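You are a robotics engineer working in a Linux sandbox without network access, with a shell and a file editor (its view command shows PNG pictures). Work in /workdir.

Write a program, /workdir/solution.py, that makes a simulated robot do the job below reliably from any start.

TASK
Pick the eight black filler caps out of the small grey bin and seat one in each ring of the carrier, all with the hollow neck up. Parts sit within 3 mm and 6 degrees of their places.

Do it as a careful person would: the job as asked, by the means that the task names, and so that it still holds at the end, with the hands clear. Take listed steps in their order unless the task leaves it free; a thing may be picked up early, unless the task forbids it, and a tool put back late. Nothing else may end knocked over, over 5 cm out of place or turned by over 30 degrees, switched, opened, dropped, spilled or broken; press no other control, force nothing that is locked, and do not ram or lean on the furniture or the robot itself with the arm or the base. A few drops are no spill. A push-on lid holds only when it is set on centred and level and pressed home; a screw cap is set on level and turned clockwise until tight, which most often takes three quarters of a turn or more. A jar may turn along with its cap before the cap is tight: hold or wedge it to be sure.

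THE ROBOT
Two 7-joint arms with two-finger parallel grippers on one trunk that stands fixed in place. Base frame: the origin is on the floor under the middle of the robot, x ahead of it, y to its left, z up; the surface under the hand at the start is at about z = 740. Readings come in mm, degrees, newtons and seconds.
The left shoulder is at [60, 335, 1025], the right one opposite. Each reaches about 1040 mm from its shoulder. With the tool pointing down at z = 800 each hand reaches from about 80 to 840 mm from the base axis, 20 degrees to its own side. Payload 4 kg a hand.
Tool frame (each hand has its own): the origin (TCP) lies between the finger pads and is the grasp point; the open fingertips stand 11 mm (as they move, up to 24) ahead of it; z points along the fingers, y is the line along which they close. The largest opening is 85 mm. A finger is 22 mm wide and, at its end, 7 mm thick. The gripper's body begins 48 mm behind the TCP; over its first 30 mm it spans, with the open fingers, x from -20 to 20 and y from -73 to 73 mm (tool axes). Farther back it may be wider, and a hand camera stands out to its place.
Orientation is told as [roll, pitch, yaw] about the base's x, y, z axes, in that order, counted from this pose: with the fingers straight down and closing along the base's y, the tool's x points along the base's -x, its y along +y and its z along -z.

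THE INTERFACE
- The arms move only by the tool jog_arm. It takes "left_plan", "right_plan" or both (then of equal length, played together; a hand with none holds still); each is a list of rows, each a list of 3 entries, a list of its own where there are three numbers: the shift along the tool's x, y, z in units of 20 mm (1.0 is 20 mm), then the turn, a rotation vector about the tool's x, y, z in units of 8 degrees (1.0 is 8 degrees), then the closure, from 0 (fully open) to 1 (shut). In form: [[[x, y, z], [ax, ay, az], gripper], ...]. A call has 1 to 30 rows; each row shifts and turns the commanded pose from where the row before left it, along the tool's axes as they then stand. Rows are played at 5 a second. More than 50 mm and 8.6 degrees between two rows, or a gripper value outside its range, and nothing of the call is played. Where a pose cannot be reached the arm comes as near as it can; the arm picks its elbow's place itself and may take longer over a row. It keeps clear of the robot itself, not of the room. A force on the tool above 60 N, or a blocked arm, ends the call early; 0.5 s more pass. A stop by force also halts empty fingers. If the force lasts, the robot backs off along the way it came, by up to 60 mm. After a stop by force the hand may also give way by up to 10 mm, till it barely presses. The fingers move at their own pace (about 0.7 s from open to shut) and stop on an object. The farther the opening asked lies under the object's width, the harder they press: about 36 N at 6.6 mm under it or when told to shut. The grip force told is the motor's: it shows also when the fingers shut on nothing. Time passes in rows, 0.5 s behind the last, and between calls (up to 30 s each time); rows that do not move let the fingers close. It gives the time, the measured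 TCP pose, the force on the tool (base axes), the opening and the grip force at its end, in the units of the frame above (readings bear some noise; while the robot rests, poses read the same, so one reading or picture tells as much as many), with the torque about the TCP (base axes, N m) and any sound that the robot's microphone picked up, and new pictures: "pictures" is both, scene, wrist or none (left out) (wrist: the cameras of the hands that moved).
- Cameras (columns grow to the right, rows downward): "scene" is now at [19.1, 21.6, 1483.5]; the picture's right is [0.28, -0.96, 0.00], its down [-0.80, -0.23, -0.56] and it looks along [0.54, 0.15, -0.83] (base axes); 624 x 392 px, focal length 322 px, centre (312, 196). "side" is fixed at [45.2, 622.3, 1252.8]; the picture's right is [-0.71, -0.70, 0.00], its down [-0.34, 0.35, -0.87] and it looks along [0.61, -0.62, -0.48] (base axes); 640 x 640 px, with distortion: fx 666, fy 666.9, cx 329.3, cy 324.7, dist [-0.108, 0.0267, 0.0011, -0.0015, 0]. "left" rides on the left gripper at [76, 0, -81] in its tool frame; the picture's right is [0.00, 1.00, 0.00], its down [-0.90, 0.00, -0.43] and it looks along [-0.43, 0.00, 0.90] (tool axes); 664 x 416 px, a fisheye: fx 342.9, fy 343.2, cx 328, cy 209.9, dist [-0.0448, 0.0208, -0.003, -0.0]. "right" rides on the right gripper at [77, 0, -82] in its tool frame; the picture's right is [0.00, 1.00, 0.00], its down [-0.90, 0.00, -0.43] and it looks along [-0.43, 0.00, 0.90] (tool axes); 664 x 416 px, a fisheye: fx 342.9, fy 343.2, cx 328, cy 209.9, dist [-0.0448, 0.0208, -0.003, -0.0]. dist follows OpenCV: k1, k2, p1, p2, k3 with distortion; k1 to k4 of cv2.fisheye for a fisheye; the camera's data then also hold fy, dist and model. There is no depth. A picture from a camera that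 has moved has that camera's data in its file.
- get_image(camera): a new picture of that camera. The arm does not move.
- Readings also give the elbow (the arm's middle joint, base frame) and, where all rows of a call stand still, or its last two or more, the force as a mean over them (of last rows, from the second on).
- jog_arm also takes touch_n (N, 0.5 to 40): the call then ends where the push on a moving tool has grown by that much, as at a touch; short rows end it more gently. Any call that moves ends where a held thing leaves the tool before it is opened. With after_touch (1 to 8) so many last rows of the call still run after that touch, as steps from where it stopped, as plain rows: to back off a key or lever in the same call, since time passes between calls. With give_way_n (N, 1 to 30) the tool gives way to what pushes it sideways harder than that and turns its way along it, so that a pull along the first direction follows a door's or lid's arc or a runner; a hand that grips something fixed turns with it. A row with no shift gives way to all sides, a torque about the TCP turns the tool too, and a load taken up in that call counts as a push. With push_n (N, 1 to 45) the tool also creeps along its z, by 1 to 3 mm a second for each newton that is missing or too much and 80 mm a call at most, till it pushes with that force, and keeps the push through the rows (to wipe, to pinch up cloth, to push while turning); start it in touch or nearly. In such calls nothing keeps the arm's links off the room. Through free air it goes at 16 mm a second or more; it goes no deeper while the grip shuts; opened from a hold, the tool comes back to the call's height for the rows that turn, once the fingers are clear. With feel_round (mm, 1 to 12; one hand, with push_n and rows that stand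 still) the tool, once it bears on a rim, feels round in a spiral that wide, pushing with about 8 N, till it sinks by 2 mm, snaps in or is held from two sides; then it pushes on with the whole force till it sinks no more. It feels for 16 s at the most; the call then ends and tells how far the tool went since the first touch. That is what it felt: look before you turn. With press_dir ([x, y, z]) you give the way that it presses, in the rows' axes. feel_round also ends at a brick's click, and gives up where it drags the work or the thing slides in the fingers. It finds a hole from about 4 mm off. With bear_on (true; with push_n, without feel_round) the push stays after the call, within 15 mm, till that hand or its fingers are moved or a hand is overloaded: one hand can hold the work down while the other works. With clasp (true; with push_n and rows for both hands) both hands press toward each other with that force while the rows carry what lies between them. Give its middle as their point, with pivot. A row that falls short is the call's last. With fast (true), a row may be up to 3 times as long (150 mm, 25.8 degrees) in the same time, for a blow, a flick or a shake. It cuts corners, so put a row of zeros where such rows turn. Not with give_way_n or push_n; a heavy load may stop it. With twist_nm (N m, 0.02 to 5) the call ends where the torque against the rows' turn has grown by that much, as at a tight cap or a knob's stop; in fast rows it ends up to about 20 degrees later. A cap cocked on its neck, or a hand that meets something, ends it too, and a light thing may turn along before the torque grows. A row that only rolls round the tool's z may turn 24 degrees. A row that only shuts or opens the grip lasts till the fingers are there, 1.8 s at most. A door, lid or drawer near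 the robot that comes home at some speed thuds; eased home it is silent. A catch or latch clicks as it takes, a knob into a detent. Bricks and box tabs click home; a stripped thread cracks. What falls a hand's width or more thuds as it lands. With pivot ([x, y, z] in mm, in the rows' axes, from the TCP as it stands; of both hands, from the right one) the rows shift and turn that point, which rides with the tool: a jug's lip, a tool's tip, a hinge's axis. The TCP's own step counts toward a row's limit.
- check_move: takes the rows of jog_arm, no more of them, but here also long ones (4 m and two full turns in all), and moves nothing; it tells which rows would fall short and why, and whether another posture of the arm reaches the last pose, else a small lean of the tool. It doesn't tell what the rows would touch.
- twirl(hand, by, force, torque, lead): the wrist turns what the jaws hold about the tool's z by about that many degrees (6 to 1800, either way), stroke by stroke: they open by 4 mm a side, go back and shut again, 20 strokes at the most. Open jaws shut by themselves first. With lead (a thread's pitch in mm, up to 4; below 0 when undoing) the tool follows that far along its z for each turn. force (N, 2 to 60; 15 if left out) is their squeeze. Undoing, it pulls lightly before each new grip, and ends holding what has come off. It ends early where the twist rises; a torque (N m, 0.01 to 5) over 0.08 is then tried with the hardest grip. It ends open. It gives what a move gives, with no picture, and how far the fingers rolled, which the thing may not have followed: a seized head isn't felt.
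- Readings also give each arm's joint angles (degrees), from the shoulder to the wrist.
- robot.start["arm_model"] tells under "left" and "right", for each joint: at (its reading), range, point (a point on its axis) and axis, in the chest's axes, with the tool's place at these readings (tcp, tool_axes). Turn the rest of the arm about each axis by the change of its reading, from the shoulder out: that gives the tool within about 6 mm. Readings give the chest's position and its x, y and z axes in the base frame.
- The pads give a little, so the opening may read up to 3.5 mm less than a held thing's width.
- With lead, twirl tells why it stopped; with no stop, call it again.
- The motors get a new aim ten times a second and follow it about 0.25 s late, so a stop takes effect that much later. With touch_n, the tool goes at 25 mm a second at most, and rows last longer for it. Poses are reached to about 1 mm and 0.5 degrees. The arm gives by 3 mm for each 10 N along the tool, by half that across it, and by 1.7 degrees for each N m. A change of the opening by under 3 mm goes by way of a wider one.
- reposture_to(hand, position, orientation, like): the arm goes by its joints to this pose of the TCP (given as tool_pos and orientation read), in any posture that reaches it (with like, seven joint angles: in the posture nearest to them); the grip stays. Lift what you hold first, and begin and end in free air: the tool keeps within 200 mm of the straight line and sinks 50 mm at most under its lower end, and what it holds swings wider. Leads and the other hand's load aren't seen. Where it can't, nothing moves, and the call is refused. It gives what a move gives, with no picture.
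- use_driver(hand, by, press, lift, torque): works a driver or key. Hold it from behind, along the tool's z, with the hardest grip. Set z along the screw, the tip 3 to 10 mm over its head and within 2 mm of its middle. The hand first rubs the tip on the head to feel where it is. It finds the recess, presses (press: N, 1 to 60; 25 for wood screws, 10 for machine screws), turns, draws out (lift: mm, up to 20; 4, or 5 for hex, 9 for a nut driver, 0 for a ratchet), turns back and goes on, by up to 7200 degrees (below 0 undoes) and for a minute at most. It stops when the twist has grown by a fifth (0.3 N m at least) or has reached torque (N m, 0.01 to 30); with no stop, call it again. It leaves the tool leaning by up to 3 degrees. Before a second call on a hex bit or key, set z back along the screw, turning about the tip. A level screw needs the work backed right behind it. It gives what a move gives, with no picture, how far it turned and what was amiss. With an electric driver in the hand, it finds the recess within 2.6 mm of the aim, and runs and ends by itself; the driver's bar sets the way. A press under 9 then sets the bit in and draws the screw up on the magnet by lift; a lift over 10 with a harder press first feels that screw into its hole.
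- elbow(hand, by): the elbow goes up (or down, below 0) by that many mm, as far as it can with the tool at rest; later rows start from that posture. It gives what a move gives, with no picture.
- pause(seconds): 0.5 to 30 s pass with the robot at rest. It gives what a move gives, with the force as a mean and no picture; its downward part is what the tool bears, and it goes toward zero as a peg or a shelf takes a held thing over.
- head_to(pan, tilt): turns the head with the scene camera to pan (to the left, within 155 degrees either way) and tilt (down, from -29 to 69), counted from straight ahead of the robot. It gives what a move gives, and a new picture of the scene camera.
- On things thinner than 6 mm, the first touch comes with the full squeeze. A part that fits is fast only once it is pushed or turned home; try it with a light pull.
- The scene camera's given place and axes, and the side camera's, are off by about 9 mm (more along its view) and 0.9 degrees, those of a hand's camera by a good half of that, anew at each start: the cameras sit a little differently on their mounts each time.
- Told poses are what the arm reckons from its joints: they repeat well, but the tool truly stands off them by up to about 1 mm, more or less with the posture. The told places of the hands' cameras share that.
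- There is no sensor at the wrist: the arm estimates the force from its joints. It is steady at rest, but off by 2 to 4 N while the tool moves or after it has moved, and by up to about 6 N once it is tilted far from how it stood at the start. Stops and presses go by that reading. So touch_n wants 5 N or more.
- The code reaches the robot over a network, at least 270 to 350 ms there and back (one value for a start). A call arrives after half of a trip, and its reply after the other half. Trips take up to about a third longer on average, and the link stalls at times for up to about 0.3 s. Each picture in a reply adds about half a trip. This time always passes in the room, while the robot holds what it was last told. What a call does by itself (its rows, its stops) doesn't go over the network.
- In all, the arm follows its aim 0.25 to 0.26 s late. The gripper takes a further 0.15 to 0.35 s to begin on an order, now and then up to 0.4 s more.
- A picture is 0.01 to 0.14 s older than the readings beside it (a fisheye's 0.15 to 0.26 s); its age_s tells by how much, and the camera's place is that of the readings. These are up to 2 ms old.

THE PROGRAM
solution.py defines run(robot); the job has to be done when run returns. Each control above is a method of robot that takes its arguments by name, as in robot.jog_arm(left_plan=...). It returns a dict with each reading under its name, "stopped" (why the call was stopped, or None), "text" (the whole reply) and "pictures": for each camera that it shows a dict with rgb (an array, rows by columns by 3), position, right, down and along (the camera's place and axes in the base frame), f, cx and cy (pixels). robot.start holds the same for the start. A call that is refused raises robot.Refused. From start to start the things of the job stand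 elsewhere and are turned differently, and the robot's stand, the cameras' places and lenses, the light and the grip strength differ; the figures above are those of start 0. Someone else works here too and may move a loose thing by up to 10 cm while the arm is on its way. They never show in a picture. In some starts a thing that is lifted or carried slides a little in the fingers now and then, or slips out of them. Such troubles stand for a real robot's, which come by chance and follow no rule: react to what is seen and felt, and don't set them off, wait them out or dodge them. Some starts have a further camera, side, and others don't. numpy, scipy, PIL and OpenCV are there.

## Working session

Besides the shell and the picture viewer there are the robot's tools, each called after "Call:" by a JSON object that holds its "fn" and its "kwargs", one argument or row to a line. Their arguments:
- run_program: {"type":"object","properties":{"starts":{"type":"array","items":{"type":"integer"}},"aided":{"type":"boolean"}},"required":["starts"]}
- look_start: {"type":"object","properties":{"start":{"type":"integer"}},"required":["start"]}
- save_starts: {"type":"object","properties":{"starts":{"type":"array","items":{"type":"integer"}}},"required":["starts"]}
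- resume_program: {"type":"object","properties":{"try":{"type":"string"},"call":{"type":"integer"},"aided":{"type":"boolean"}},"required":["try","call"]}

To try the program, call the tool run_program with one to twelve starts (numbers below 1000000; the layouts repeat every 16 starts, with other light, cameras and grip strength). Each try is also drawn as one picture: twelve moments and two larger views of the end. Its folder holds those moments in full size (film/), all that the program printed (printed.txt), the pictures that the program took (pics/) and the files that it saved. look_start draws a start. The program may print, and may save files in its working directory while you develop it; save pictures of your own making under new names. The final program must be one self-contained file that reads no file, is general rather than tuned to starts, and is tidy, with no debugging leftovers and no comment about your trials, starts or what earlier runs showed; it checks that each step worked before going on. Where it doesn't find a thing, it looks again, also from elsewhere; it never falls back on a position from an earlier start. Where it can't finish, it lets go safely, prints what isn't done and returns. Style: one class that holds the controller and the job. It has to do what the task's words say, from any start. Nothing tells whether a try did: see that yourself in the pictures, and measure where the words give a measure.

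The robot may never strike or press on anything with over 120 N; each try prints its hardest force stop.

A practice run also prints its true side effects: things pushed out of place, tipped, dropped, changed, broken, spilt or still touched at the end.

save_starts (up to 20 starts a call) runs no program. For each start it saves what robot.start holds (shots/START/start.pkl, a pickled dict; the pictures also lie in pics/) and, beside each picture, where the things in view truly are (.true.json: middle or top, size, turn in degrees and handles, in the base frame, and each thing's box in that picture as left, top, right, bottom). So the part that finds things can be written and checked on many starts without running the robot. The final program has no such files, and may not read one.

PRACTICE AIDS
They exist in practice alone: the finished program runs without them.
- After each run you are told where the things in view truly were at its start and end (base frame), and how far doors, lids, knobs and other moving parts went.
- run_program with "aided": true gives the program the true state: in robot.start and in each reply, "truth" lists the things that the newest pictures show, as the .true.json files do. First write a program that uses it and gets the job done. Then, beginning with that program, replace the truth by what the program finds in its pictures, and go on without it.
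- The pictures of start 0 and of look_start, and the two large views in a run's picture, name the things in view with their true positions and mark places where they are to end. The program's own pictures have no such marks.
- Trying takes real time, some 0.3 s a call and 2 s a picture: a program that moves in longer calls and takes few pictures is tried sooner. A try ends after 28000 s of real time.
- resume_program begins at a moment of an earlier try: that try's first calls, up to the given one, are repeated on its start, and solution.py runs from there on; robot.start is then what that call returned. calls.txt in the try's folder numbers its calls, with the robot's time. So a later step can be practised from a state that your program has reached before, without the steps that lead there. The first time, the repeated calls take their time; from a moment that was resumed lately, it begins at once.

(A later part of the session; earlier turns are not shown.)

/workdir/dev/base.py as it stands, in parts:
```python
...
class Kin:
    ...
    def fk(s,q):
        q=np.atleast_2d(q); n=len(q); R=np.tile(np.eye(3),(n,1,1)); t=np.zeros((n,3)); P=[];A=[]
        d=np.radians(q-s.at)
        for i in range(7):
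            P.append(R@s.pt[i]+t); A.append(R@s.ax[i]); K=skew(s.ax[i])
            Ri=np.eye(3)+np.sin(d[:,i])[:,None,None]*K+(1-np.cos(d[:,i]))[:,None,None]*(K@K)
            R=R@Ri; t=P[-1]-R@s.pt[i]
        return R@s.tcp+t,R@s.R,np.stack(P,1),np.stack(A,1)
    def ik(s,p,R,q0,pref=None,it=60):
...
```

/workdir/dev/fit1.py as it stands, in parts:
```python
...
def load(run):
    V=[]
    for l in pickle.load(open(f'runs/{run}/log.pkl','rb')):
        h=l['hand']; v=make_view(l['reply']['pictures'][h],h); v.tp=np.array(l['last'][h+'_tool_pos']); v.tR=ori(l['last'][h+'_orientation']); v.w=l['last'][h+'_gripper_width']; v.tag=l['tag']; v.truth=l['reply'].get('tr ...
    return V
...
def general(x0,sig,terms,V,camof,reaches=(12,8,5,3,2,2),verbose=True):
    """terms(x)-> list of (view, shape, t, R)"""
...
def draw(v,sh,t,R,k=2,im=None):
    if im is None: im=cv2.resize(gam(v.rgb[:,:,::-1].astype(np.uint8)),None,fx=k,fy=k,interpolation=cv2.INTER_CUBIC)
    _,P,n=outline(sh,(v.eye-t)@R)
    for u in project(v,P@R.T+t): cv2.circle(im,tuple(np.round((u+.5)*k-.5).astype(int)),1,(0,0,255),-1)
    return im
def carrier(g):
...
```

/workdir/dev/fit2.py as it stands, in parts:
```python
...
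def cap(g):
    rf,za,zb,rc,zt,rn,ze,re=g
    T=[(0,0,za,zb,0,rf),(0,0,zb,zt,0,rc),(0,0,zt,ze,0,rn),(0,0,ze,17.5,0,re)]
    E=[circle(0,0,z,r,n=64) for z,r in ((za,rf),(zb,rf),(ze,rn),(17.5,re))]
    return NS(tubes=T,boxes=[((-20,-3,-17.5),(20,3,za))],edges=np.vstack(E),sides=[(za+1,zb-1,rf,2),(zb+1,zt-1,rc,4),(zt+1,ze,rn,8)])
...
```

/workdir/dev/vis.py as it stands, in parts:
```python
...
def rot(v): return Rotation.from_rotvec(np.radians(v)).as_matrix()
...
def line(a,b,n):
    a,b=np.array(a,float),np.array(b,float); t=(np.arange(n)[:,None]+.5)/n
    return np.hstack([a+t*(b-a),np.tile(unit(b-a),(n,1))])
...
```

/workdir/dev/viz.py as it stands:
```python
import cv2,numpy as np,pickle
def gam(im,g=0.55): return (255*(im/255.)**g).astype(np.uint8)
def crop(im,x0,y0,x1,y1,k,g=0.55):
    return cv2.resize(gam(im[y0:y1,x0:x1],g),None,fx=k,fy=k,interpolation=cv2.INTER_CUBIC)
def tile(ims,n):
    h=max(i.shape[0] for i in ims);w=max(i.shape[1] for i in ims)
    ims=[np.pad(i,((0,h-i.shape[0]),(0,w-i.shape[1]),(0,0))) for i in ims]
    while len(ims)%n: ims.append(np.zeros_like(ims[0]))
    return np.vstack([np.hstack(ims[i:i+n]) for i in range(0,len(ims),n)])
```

View /workdir/v/a.png

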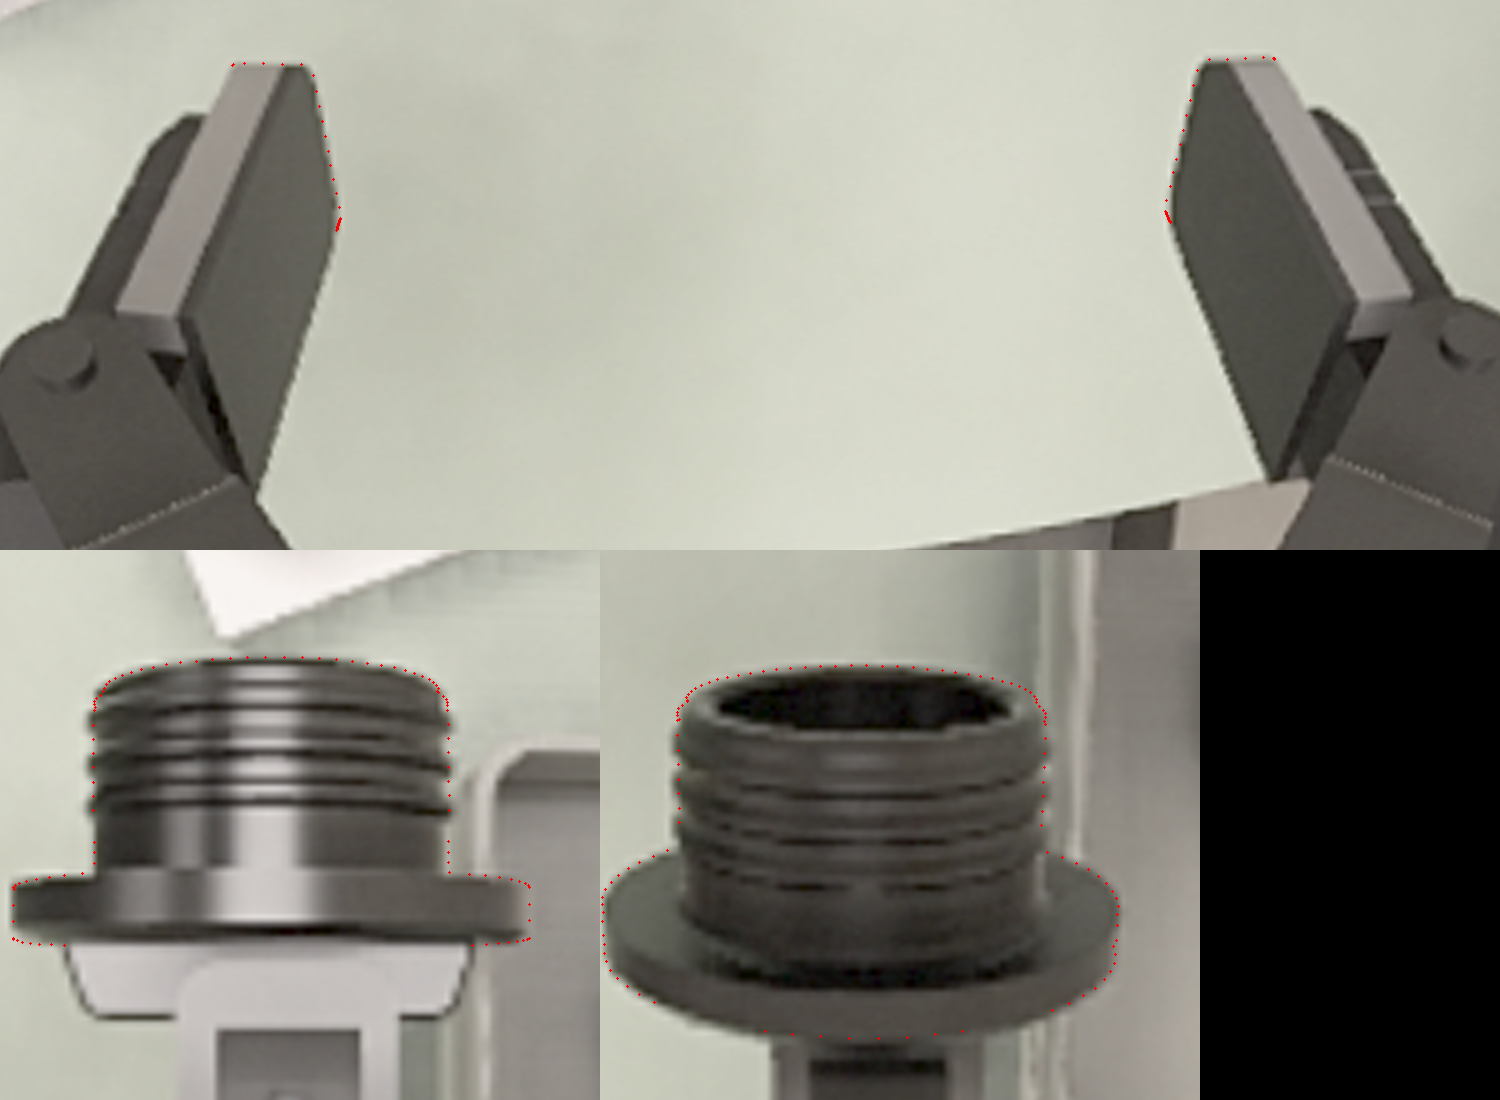

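```bash
cd /workdir; cat > dev/fit3.py <<'EOF'
from fit1 import *
import fit1
V=[v for v in load('002_start0')+load('004_start0')+load('005_start0') if v.hand=='left']
V=[V[i] for i in (0,1,2,3,4,5,9,10,11,12,15,17)]
xc=pickle.load(open('dev/x_car.pkl','rb'))
sh=carrier(xc[11:])
D=[]
for v in V:
    x0=xc[:4].copy()
    terms=lambda x:[(v,sh,x[:3],rot([0,0,x[3]]))]
    x,M=general(x0,np.ones(4)*5,terms,[v],lambda x,v:xc[4:11],reaches=(4,2,2),verbose=False)
    d=v.told[0]-(v.tp+v.tR@[76.5,0,-80.7])
    print(v.tag,len(M[0][0]),'carrier-truth',x-[588,221,740,22],'cam-tool',d,'tp',v.tp)
EOF
python3 dev/fit3.py
```

```text
carrier 548 carrier-truth [-0.46  0.83  0.18 -0.07] cam-tool [-0.4   1.21 -0.38] tp [ 596.   217.5 1005.2]
carrier 570 carrier-truth [-0.47  0.76 -0.61 -0.14] cam-tool [ 0.04  1.18 -0.97] tp [534.8 221.1 990.6]
carrier 527 carrier-truth [-0.64  0.93  0.04 -0.14] cam-tool [-0.77  1.27 -0.55] tp [581.5 209.2 976.3]
carrier 525 carrier-truth [-0.56  0.77 -0.03 -0.13] cam-tool [-0.52  1.14 -0.46] tp [594.9 208.4 976.9]
carrier 530 carrier-truth [-0.62  0.86  0.24 -0.13] cam-tool [-0.56  1.03 -0.26] tp [581.5 233.2 976.9]
carrier 426 carrier-truth [-0.46  0.85 -0.02 -0.08] cam-tool [-0.61  1.22 -0.46] tp [617.6 221.3 915.9]
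ring 380 carrier-truth [-0.46  0.9   0.07 -0.01] cam-tool [-0.55  0.94 -0.57] tp [509.5 322.7 794.2]
ring 289 carrier-truth [-0.52  0.88 -0.13 -0.06] cam-tool [-0.56  1.08 -0.93] tp [524.8 236.2 841.3]
capside 351 carrier-truth [-0.82  0.73 -0.14 -0.07] cam-tool [-0.44  0.71 -0.61] tp [ 472.9   46.3 1006. ]
capside 511 carrier-truth [-0.62  1.21 -0.68 -0.12] cam-tool [-0.5   1.18 -0.88] tp [ 440.1   20.8 1006.4]
capside 305 carrier-truth [-0.94  0.55 -0.28 -0.1 ] cam-tool [-0.6   0.59 -0.67] tp [ 479.5  -37.2 1008.1]
capside 60 carrier-truth [-0.79  0.82  0.38 -0.07] cam-tool [-0.55  1.07 -0.22] tp [ 480.7  -12.9 1017.8]
```

```bash
cd /workdir; cat > dev/fit4.py <<'EOF'
from fit1 import *
import fit1
from fit2 import cap
from base import frame
MR=np.stack([[0,1,0],[-.9026,0,-.4305],[-.4305,0,.9026]],1); MR=Rotation.from_matrix(MR).as_matrix()
def setfix(v,c):
    v.eye=v.tp+v.tR@(np.array([76.5,0,-81])+MR@c[:3]); v.axes=v.tR@MR@rot(c[3:6])
fit1.setfix=setfix
def L(run):
    V=load(run)
    for v in V: v.tR=v.told[1]@MR.T
    return V
V2,V4,V5=L('002_start0'),L('004_start0'),L('005_start0')
V=[v for v in V2+V4+V5 if v.hand=='left']; V=[V[i] for i in (0,1,2,3,4,5,8,9,10,11,12,15)]
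x0=np.r_[588,221,740,22,-5,3,-13,-1.1,.3,.1,0,80,64,33.5,29,24,48,54,63,33.5]
sig=np.r_[2,2,.01,1,3,3,3,.5,.5,.5,1,np.ones(9)*3]
terms=lambda x:[(v,sh,x[:3],rot([0,0,x[3]])) for sh in [carrier(x[11:])] for v in V]
x,M=general(x0,sig,terms,V,lambda x,v:x[4:11],reaches=(5,3,2,2),verbose=False)
print(x[:4],x[4:11],x[11:]); cl=x[4:11]
def pads(g,w):
    x0,x1,dy0,dy1,dt,yo=g
    tip=11+(np.sqrt(57.1**2-(37.6-(85-w)/2)**2)-43)*13/14.1+dt
    B=[];E=[]
    for s in(-1,1):
        a,b=yo+s*(w/2+dy0),yo+s*(w/2+dy1); B.append(((x0,min(a,b),tip-38),(x1,max(a,b),tip)))
        E+=[line([x0+5,a,tip],[x1-5,a,tip],10),line([x0,a,tip-5],[x0,a,tip-32],14),line([x1,b,tip-4],[x1,b,tip-7],3)]
    return NS(tubes=[],boxes=B,edges=np.vstack(E),sides=[],own=True)
VV=[V[i] for i in (7,10)]
terms=lambda x:[(v,pads(np.r_[-11,11,x],v.w),v.tp,v.tR) for v in VV]
x,M=general(np.array([0,7,0,0.]),np.ones(4)*2,terms,VV,lambda x,v:cl,reaches=(4,3,2,2))
print('pads',x)
ims=[draw(*terms(x)[1],k=4)[950:1500,600:2100]]
# caps seen by the right camera
VR=[v for v in V2+V4 if v.hand=='right'][:8]
def cappose(c,yaw,tilt):
    return np.array(c,float),rot([0,0,yaw])@rot([tilt,0,0])
tr=[t for t in VR[0].truth if 'cap' in t['name']]
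for sgn in (1,-1):
    def terms2(x):
        sh=cap(x[7:15]); T=[]
        for i,t in enumerate(tr):
            p=x[15+3*i:18+3*i]; c,R=cappose([p[0],p[1],762.5],p[2],180 if t['tilt']==0 else sgn*18.4)
            T+=[(v,sh,c,R) for v in VR if np.linalg.norm(v.tp-c)<330]
        return T
    x0=np.r_[np.zeros(7),27,-9.5,-3.5,18.2,3,19,16,18,np.ravel([[*t['centre'][:2],t['yaw']] for t in tr])]
    x,M=general(x0,np.r_[5,5,8,1,1,1,.01,np.ones(8)*1.5,np.tile([2,2,5],8)],terms2,VR,lambda x,v:x[:7],reaches=(14,8,4,2,2))
    print(sgn,x[:7],'cap',x[7:15],(x-x0)[15:].reshape(-1,3).T)
    if sgn==1: cr=x[:7]; xs=x.copy()
pickle.dump((cl,cr),open('dev/cams0.pkl','wb'))
im=None
for T in terms2(xs):
    if T[0] is VR[5]: im=draw(*T,k=2,im=im)
cv2.imwrite('v/a.png',tile(ims+[im[150:800]],1))
EOF
time python3 dev/fit4.py
```

```text
left leaflet [ 75.69  -0.55 -81.4 ] [-43.     0.02  90.28] 85.1
left ring [ 76.27  -0.8  -81.42] [-43.08   0.08  90.25] 85.1
left ring [ 77.05   0.58 -81.38] [-43.1   -0.    90.24] 85.1
left ring [ 75.78   0.26 -81.67] [-43.04  -0.07  90.26] 85.1
left ring [ 77.07  -0.55 -79.39] [-43.02  -0.09  90.27] 85.1
right above [ 76.76   0.62 -81.7 ] [-43.     0.09  90.28] 85.1
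right grip [ 76.69   0.75 -81.7 ] [-43.06   0.07  90.25] 68.3
right grip [ 76.61   0.71 -81.77] [-43.09   0.1   90.24] 51.2
right grip [ 76.63   0.71 -81.87] [-43.09   0.1   90.24] 34.4
right grip [ 76.74   0.88 -81.9 ] [-43.04   0.11  90.26] 21.3
right pre [ 76.83   0.78 -81.47] [-43.08   0.04  90.24] 21.3
right held [ 76.92   0.97 -81.64] [-43.02  -0.03  90.27] 5.3
right held [ 76.55   0.97 -82.07] [-43.08   0.05  90.24] 5.3
right held [ 76.55   0.97 -82.07] [-43.09   0.05  90.24] 5.3
left capside [ 76.45  -0.7  -79.94] [-43.11  -0.02  90.23] 85.1
left capside [ 75.78  -1.34 -80.35] [-43.04   0.07  90.27] 85.1
left capside [ 77.59  -0.78 -80.74] [-43.06   0.    90.25] 85.1
left capside [ 76.02   0.75 -81.51] [-42.99  -0.03  90.29] 85.1
right held [ 77.19  -0.23 -82.33] [-43.04   0.06  90.26] 5.3
left capside [ 76.75  -0.6  -79.84] [-43.    -0.    90.28] 85.1
left capside [ 76.75  -0.6  -79.84] [-42.99  -0.01  90.29] 85.1
left capside [ 77.55  -0.55 -80.41] [-43.08  -0.01  90.24] 85.1
left capside [ 77.03   1.13 -80.27] [-43.06  -0.04  90.25] 85.1
[587.99 220.73 740.02  21.81] [ -4.97   3.   -12.95  -1.11   0.35   0.17  -0.12] [79.92 63.92 33.36 29.21 23.69 48.78 53.62 62.94 33.38]
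4 109 0.092
3 109 0.082
2 109 0.09
2 109 0.084
pads [-0.02  6.48 -0.17  0.08]
14 4720 1.395
8 4201 0.928
4 4106 0.773
2 4042 0.708
2 4113 0.633
1 [ 7.59  4.28  6.08  0.05 -0.49 -0.05 -0.1 ] cap [26.55 -8.73 -3.54 18.2   3.4  24.05  7.11 17.03] [[-3.4  -0.35  0.23  2.35 -2.59 -1.23 -0.1  -0.75]
 [-0.79  0.57  4.09 -1.68  2.45  1.42  2.33  1.47]
 [17.59  3.87 21.11 -6.59  4.28  3.78 11.27 -0.38]]
14 4945 1.294
8 4740 0.289
4 4577 0.244
2 4558 0.233
2 4550 0.231
-1 [ 8.01  4.12  6.01  0.01 -0.58  0.07 -0.26] cap [26.86 -8.36 -3.59 18.2   3.02 19.22 14.85 17.39] [[-0.63 -0.37 -0.49 -0.33 -0.86 -0.78 -0.34 -0.78]
 [ 1.03  0.71  0.89 -0.23  0.11  0.94  0.51  1.08]
 [-0.42 -1.52  0.4   2.31  0.35 -0.27 -2.17 -0.9 ]]
real	0m27.428s
user	0m32.398s
sys	0m0.486s
```

View /workdir/v/a.png

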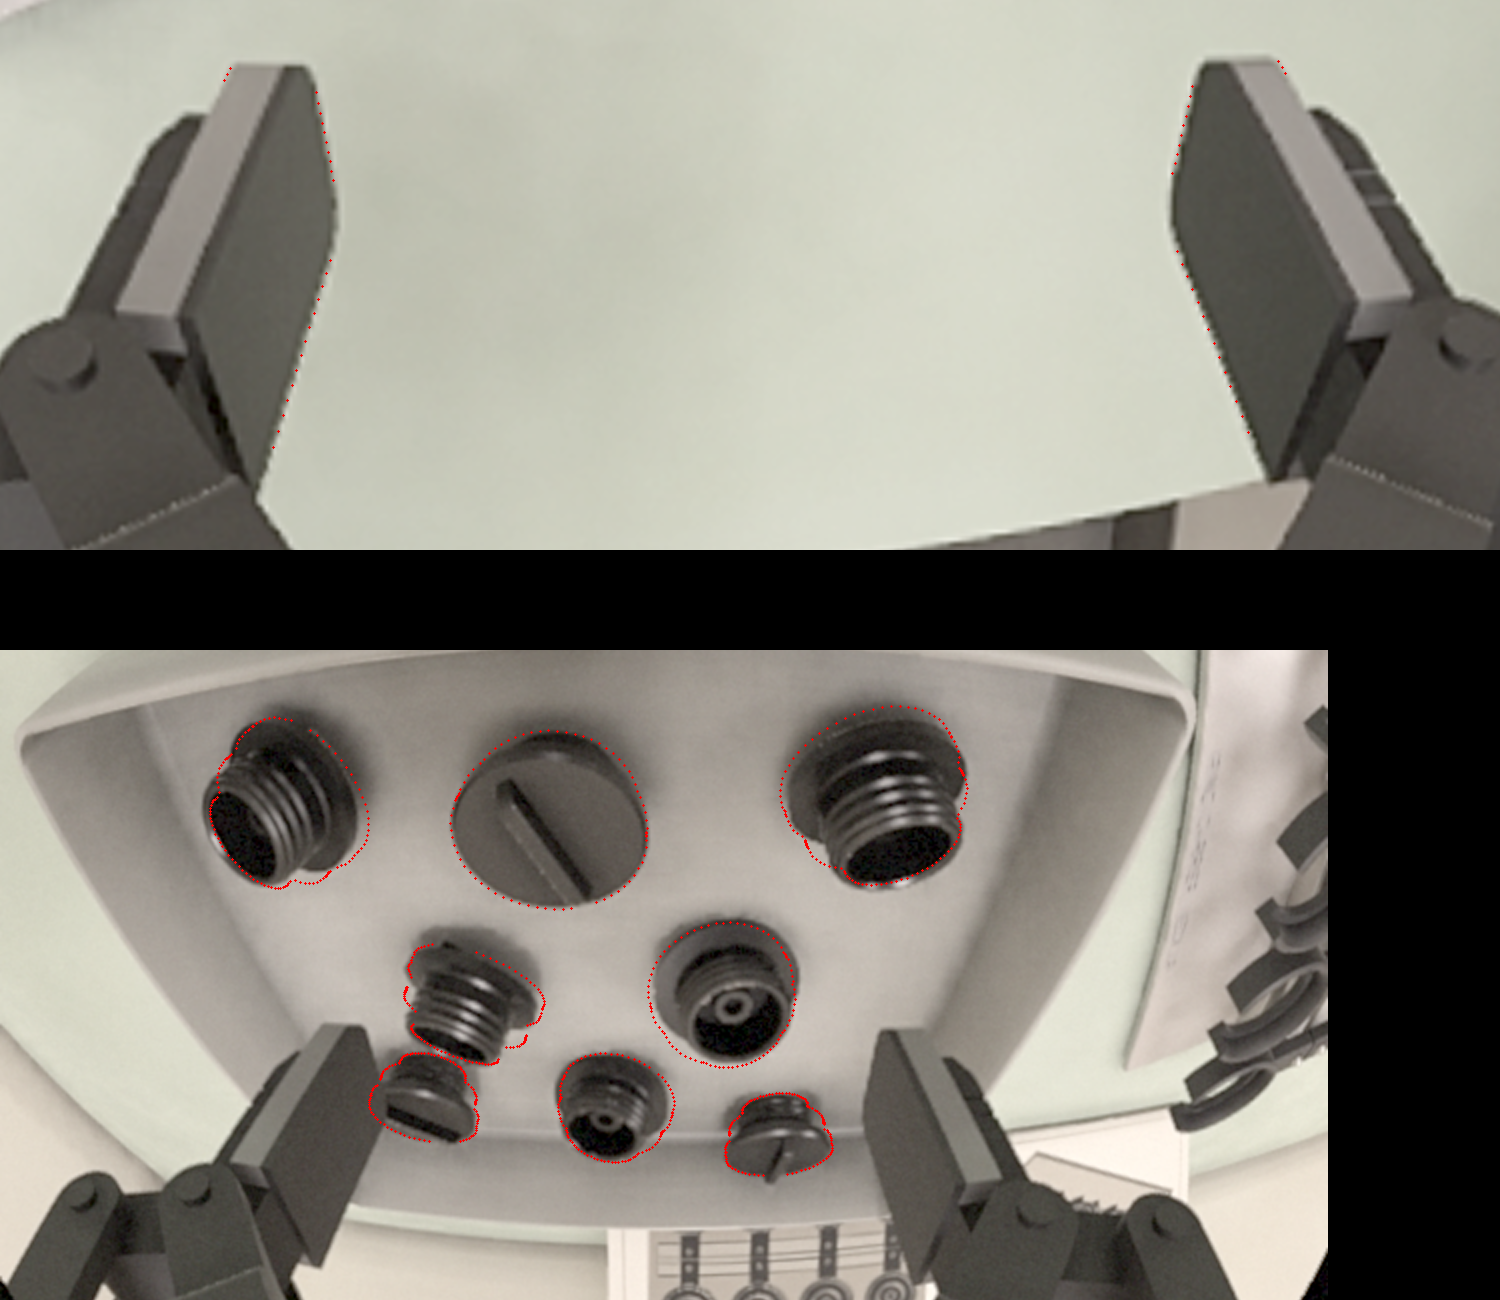

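```bash
cd /workdir; cat > dev/iktest.py <<'EOF'
import sys; sys.path.insert(0,'dev')
from base import *
np.set_printoptions(suppress=True,linewidth=200,precision=1)
st=pickle.load(open('shots/0/start.pkl','rb'))
K={h:Kin(st,h) for h in ('left','right')}
moves=[('left',[-0.2,11.6,-26.7,85.2,5.2,84.4,153.4],[8.3,56.3,-6.5,27.8,0.7,117.5,167.2]),
('left',[8.3,56.3,-6.5,27.8,0.7,117.5,167.2],[-0.4,28.4,-20.9,81.5,10.1,71.8,158.8]),
('left',[-0.4,28.4,-20.9,81.5,10.1,71.8,158.8],[2.7,37.0,-9.5,68.4,-3.7,78.5,110.4]),
('left',[2.7,37.0,-9.5,68.4,-3.7,78.5,110.4],[11.3,31.1,5.3,78.1,-11.9,65.6,57.4]),
('right',[-10.3,17.0,-45.7,84.6,12.1,83.4,144.6],[6.1,46.4,-37.7,57.3,26.4,83.8,142.9]),
('right',[16.2,79.7,-17.3,6.4,8.2,117.5,159.1],[9.5,45.9,-24.6,75.4,19.5,62.9,143.7]),
('right',[-9.8,73.3,-89.0,74.1,74.0,93.8,175.4],[-5.6,65.8,-74.9,71.6,62.0,84.5,58.8]),
('right',[21.2,43.0,-1.1,70.1,0.6,67.1,3.0],[-31.9,70.2,-47.1,110.0,-67.6,49.9,69.4]),
('right',[-31.9,70.2,-47.1,110.0,-67.6,49.9,69.4],[-25.1,64.7,-35.5,110.0,-74.8,61.1,-16.2]),
('left',[2.2,14.2,-2.7,99.0,0.7,67.0,84.8],[47.5,29.8,17.6,72.2,13.0,92.6,-122.2]),
('left',[47.5,29.8,17.6,72.2,13.0,92.6,-122.2],[54.4,53.9,16.1,34.1,6.1,110.8,-131.4]),
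('left',[54.4,53.9,16.1,34.1,6.1,110.8,-131.4],[35.5,20.5,14.5,81.0,-1.9,80.3,-111.1])]
for h,qa,qb in moves:
    k=K[h]; pa,Ra,_,_=k.fk(qa); pb,Rb,_,_=k.fk(qb); rv=Rot.from_matrix(Ra[0].T@Rb[0]).as_rotvec(); q=np.array([qa],float)
    for t in np.linspace(0,1,40)[1:]:
        q,e,a=k.ik(pa[0]+t*(pb[0]-pa[0]),Ra[0]@Rot.from_rotvec(rv*t).as_matrix(),q,it=3)
    print(h,np.array(qb),'pinv diff',q[0]-qb)
EOF
python3 dev/iktest.py; python3 -c "
import sys; sys.path.insert(0,'dev')
from viz import *
out=[]
for s,c in ((0,'right'),(5,'right'),(7,'right'),(9,'left'),(12,'right'),(14,'left'),(7,'scene'),(12,'scene')):
    im=cv2.imread(f'shots/{s}/pics/000_{c}.png'); f=np.log(cv2.GaussianBlur(im.astype(np.float32),(0,0),1.2)+8)
    g=f[...,1]-(f[...,0]+f[...,2])/2
    gg=cv2.applyColorMap(np.clip((g+.05)*900,0,255).astype(np.uint8),cv2.COLORMAP_TURBO)
    out+=[cv2.resize(im,None,fx=.55,fy=.55,interpolation=cv2.INTER_AREA),cv2.resize(gg,None,fx=.55,fy=.55,interpolation=cv2.INTER_AREA)]
cv2.imwrite('v/a.png',tile(out,4))
"
```

```text
left [  8.3  56.3  -6.5  27.8   0.7 117.5 167.2] pinv diff [ -2.9   1.  -13.9  -0.4  10.4  -0.5  -3.9]
left [ -0.4  28.4 -20.9  81.5  10.1  71.8 158.8] pinv diff [ 8.2 -1.4 13.3  0.4 -6.7 -0.6  5.6]
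left [  2.7  37.   -9.5  68.4  -3.7  78.5 110.4] pinv diff [ 0.5 -0.1  1.   0.  -0.6  0.   0.4]
left [ 11.3  31.1   5.3  78.1 -11.9  65.6  57.4] pinv diff [-0.3  0.  -0.6 -0.   0.3 -0.  -0.3]
right [  6.1  46.4 -37.7  57.3  26.4  83.8 142.9] pinv diff [ 0.1 -0.   0.2  0.  -0.1 -0.   0.1]
right [  9.5  45.9 -24.6  75.4  19.5  62.9 143.7] pinv diff [ 3.7 -1.2  7.4  0.2 -6.  -1.1  4.2]
right [ -5.6  65.8 -74.9  71.6  62.   84.5  58.8] pinv diff [-0.   0.1 -0.1 -0.   0.1  0.1 -0. ]
right [-31.9  70.2 -47.1 110.  -67.6  49.9  69.4] pinv diff [ 0.3 -0.4  0.6  0.  -0.5  0.6  0.3]
right [-25.1  64.7 -35.5 110.  -74.8  61.1 -16.2] pinv diff [-0.3  0.2 -0.6 -0.   0.3 -0.5 -0.2]
left [  47.5   29.8   17.6   72.2   13.    92.6 -122.2] pinv diff [-31.6   5.2 -57.7  -1.5  24.    9.8 -21.2]
left [  54.4   53.9   16.1   34.1    6.1  110.8 -131.4] pinv diff [-0.2 -0.  -0.6 -0.   0.4  0.  -0.2]
left [  35.5   20.5   14.5   81.    -1.9   80.3 -111.1] pinv diff [-0. -0. -0. -0.  0. -0. -0.]
```

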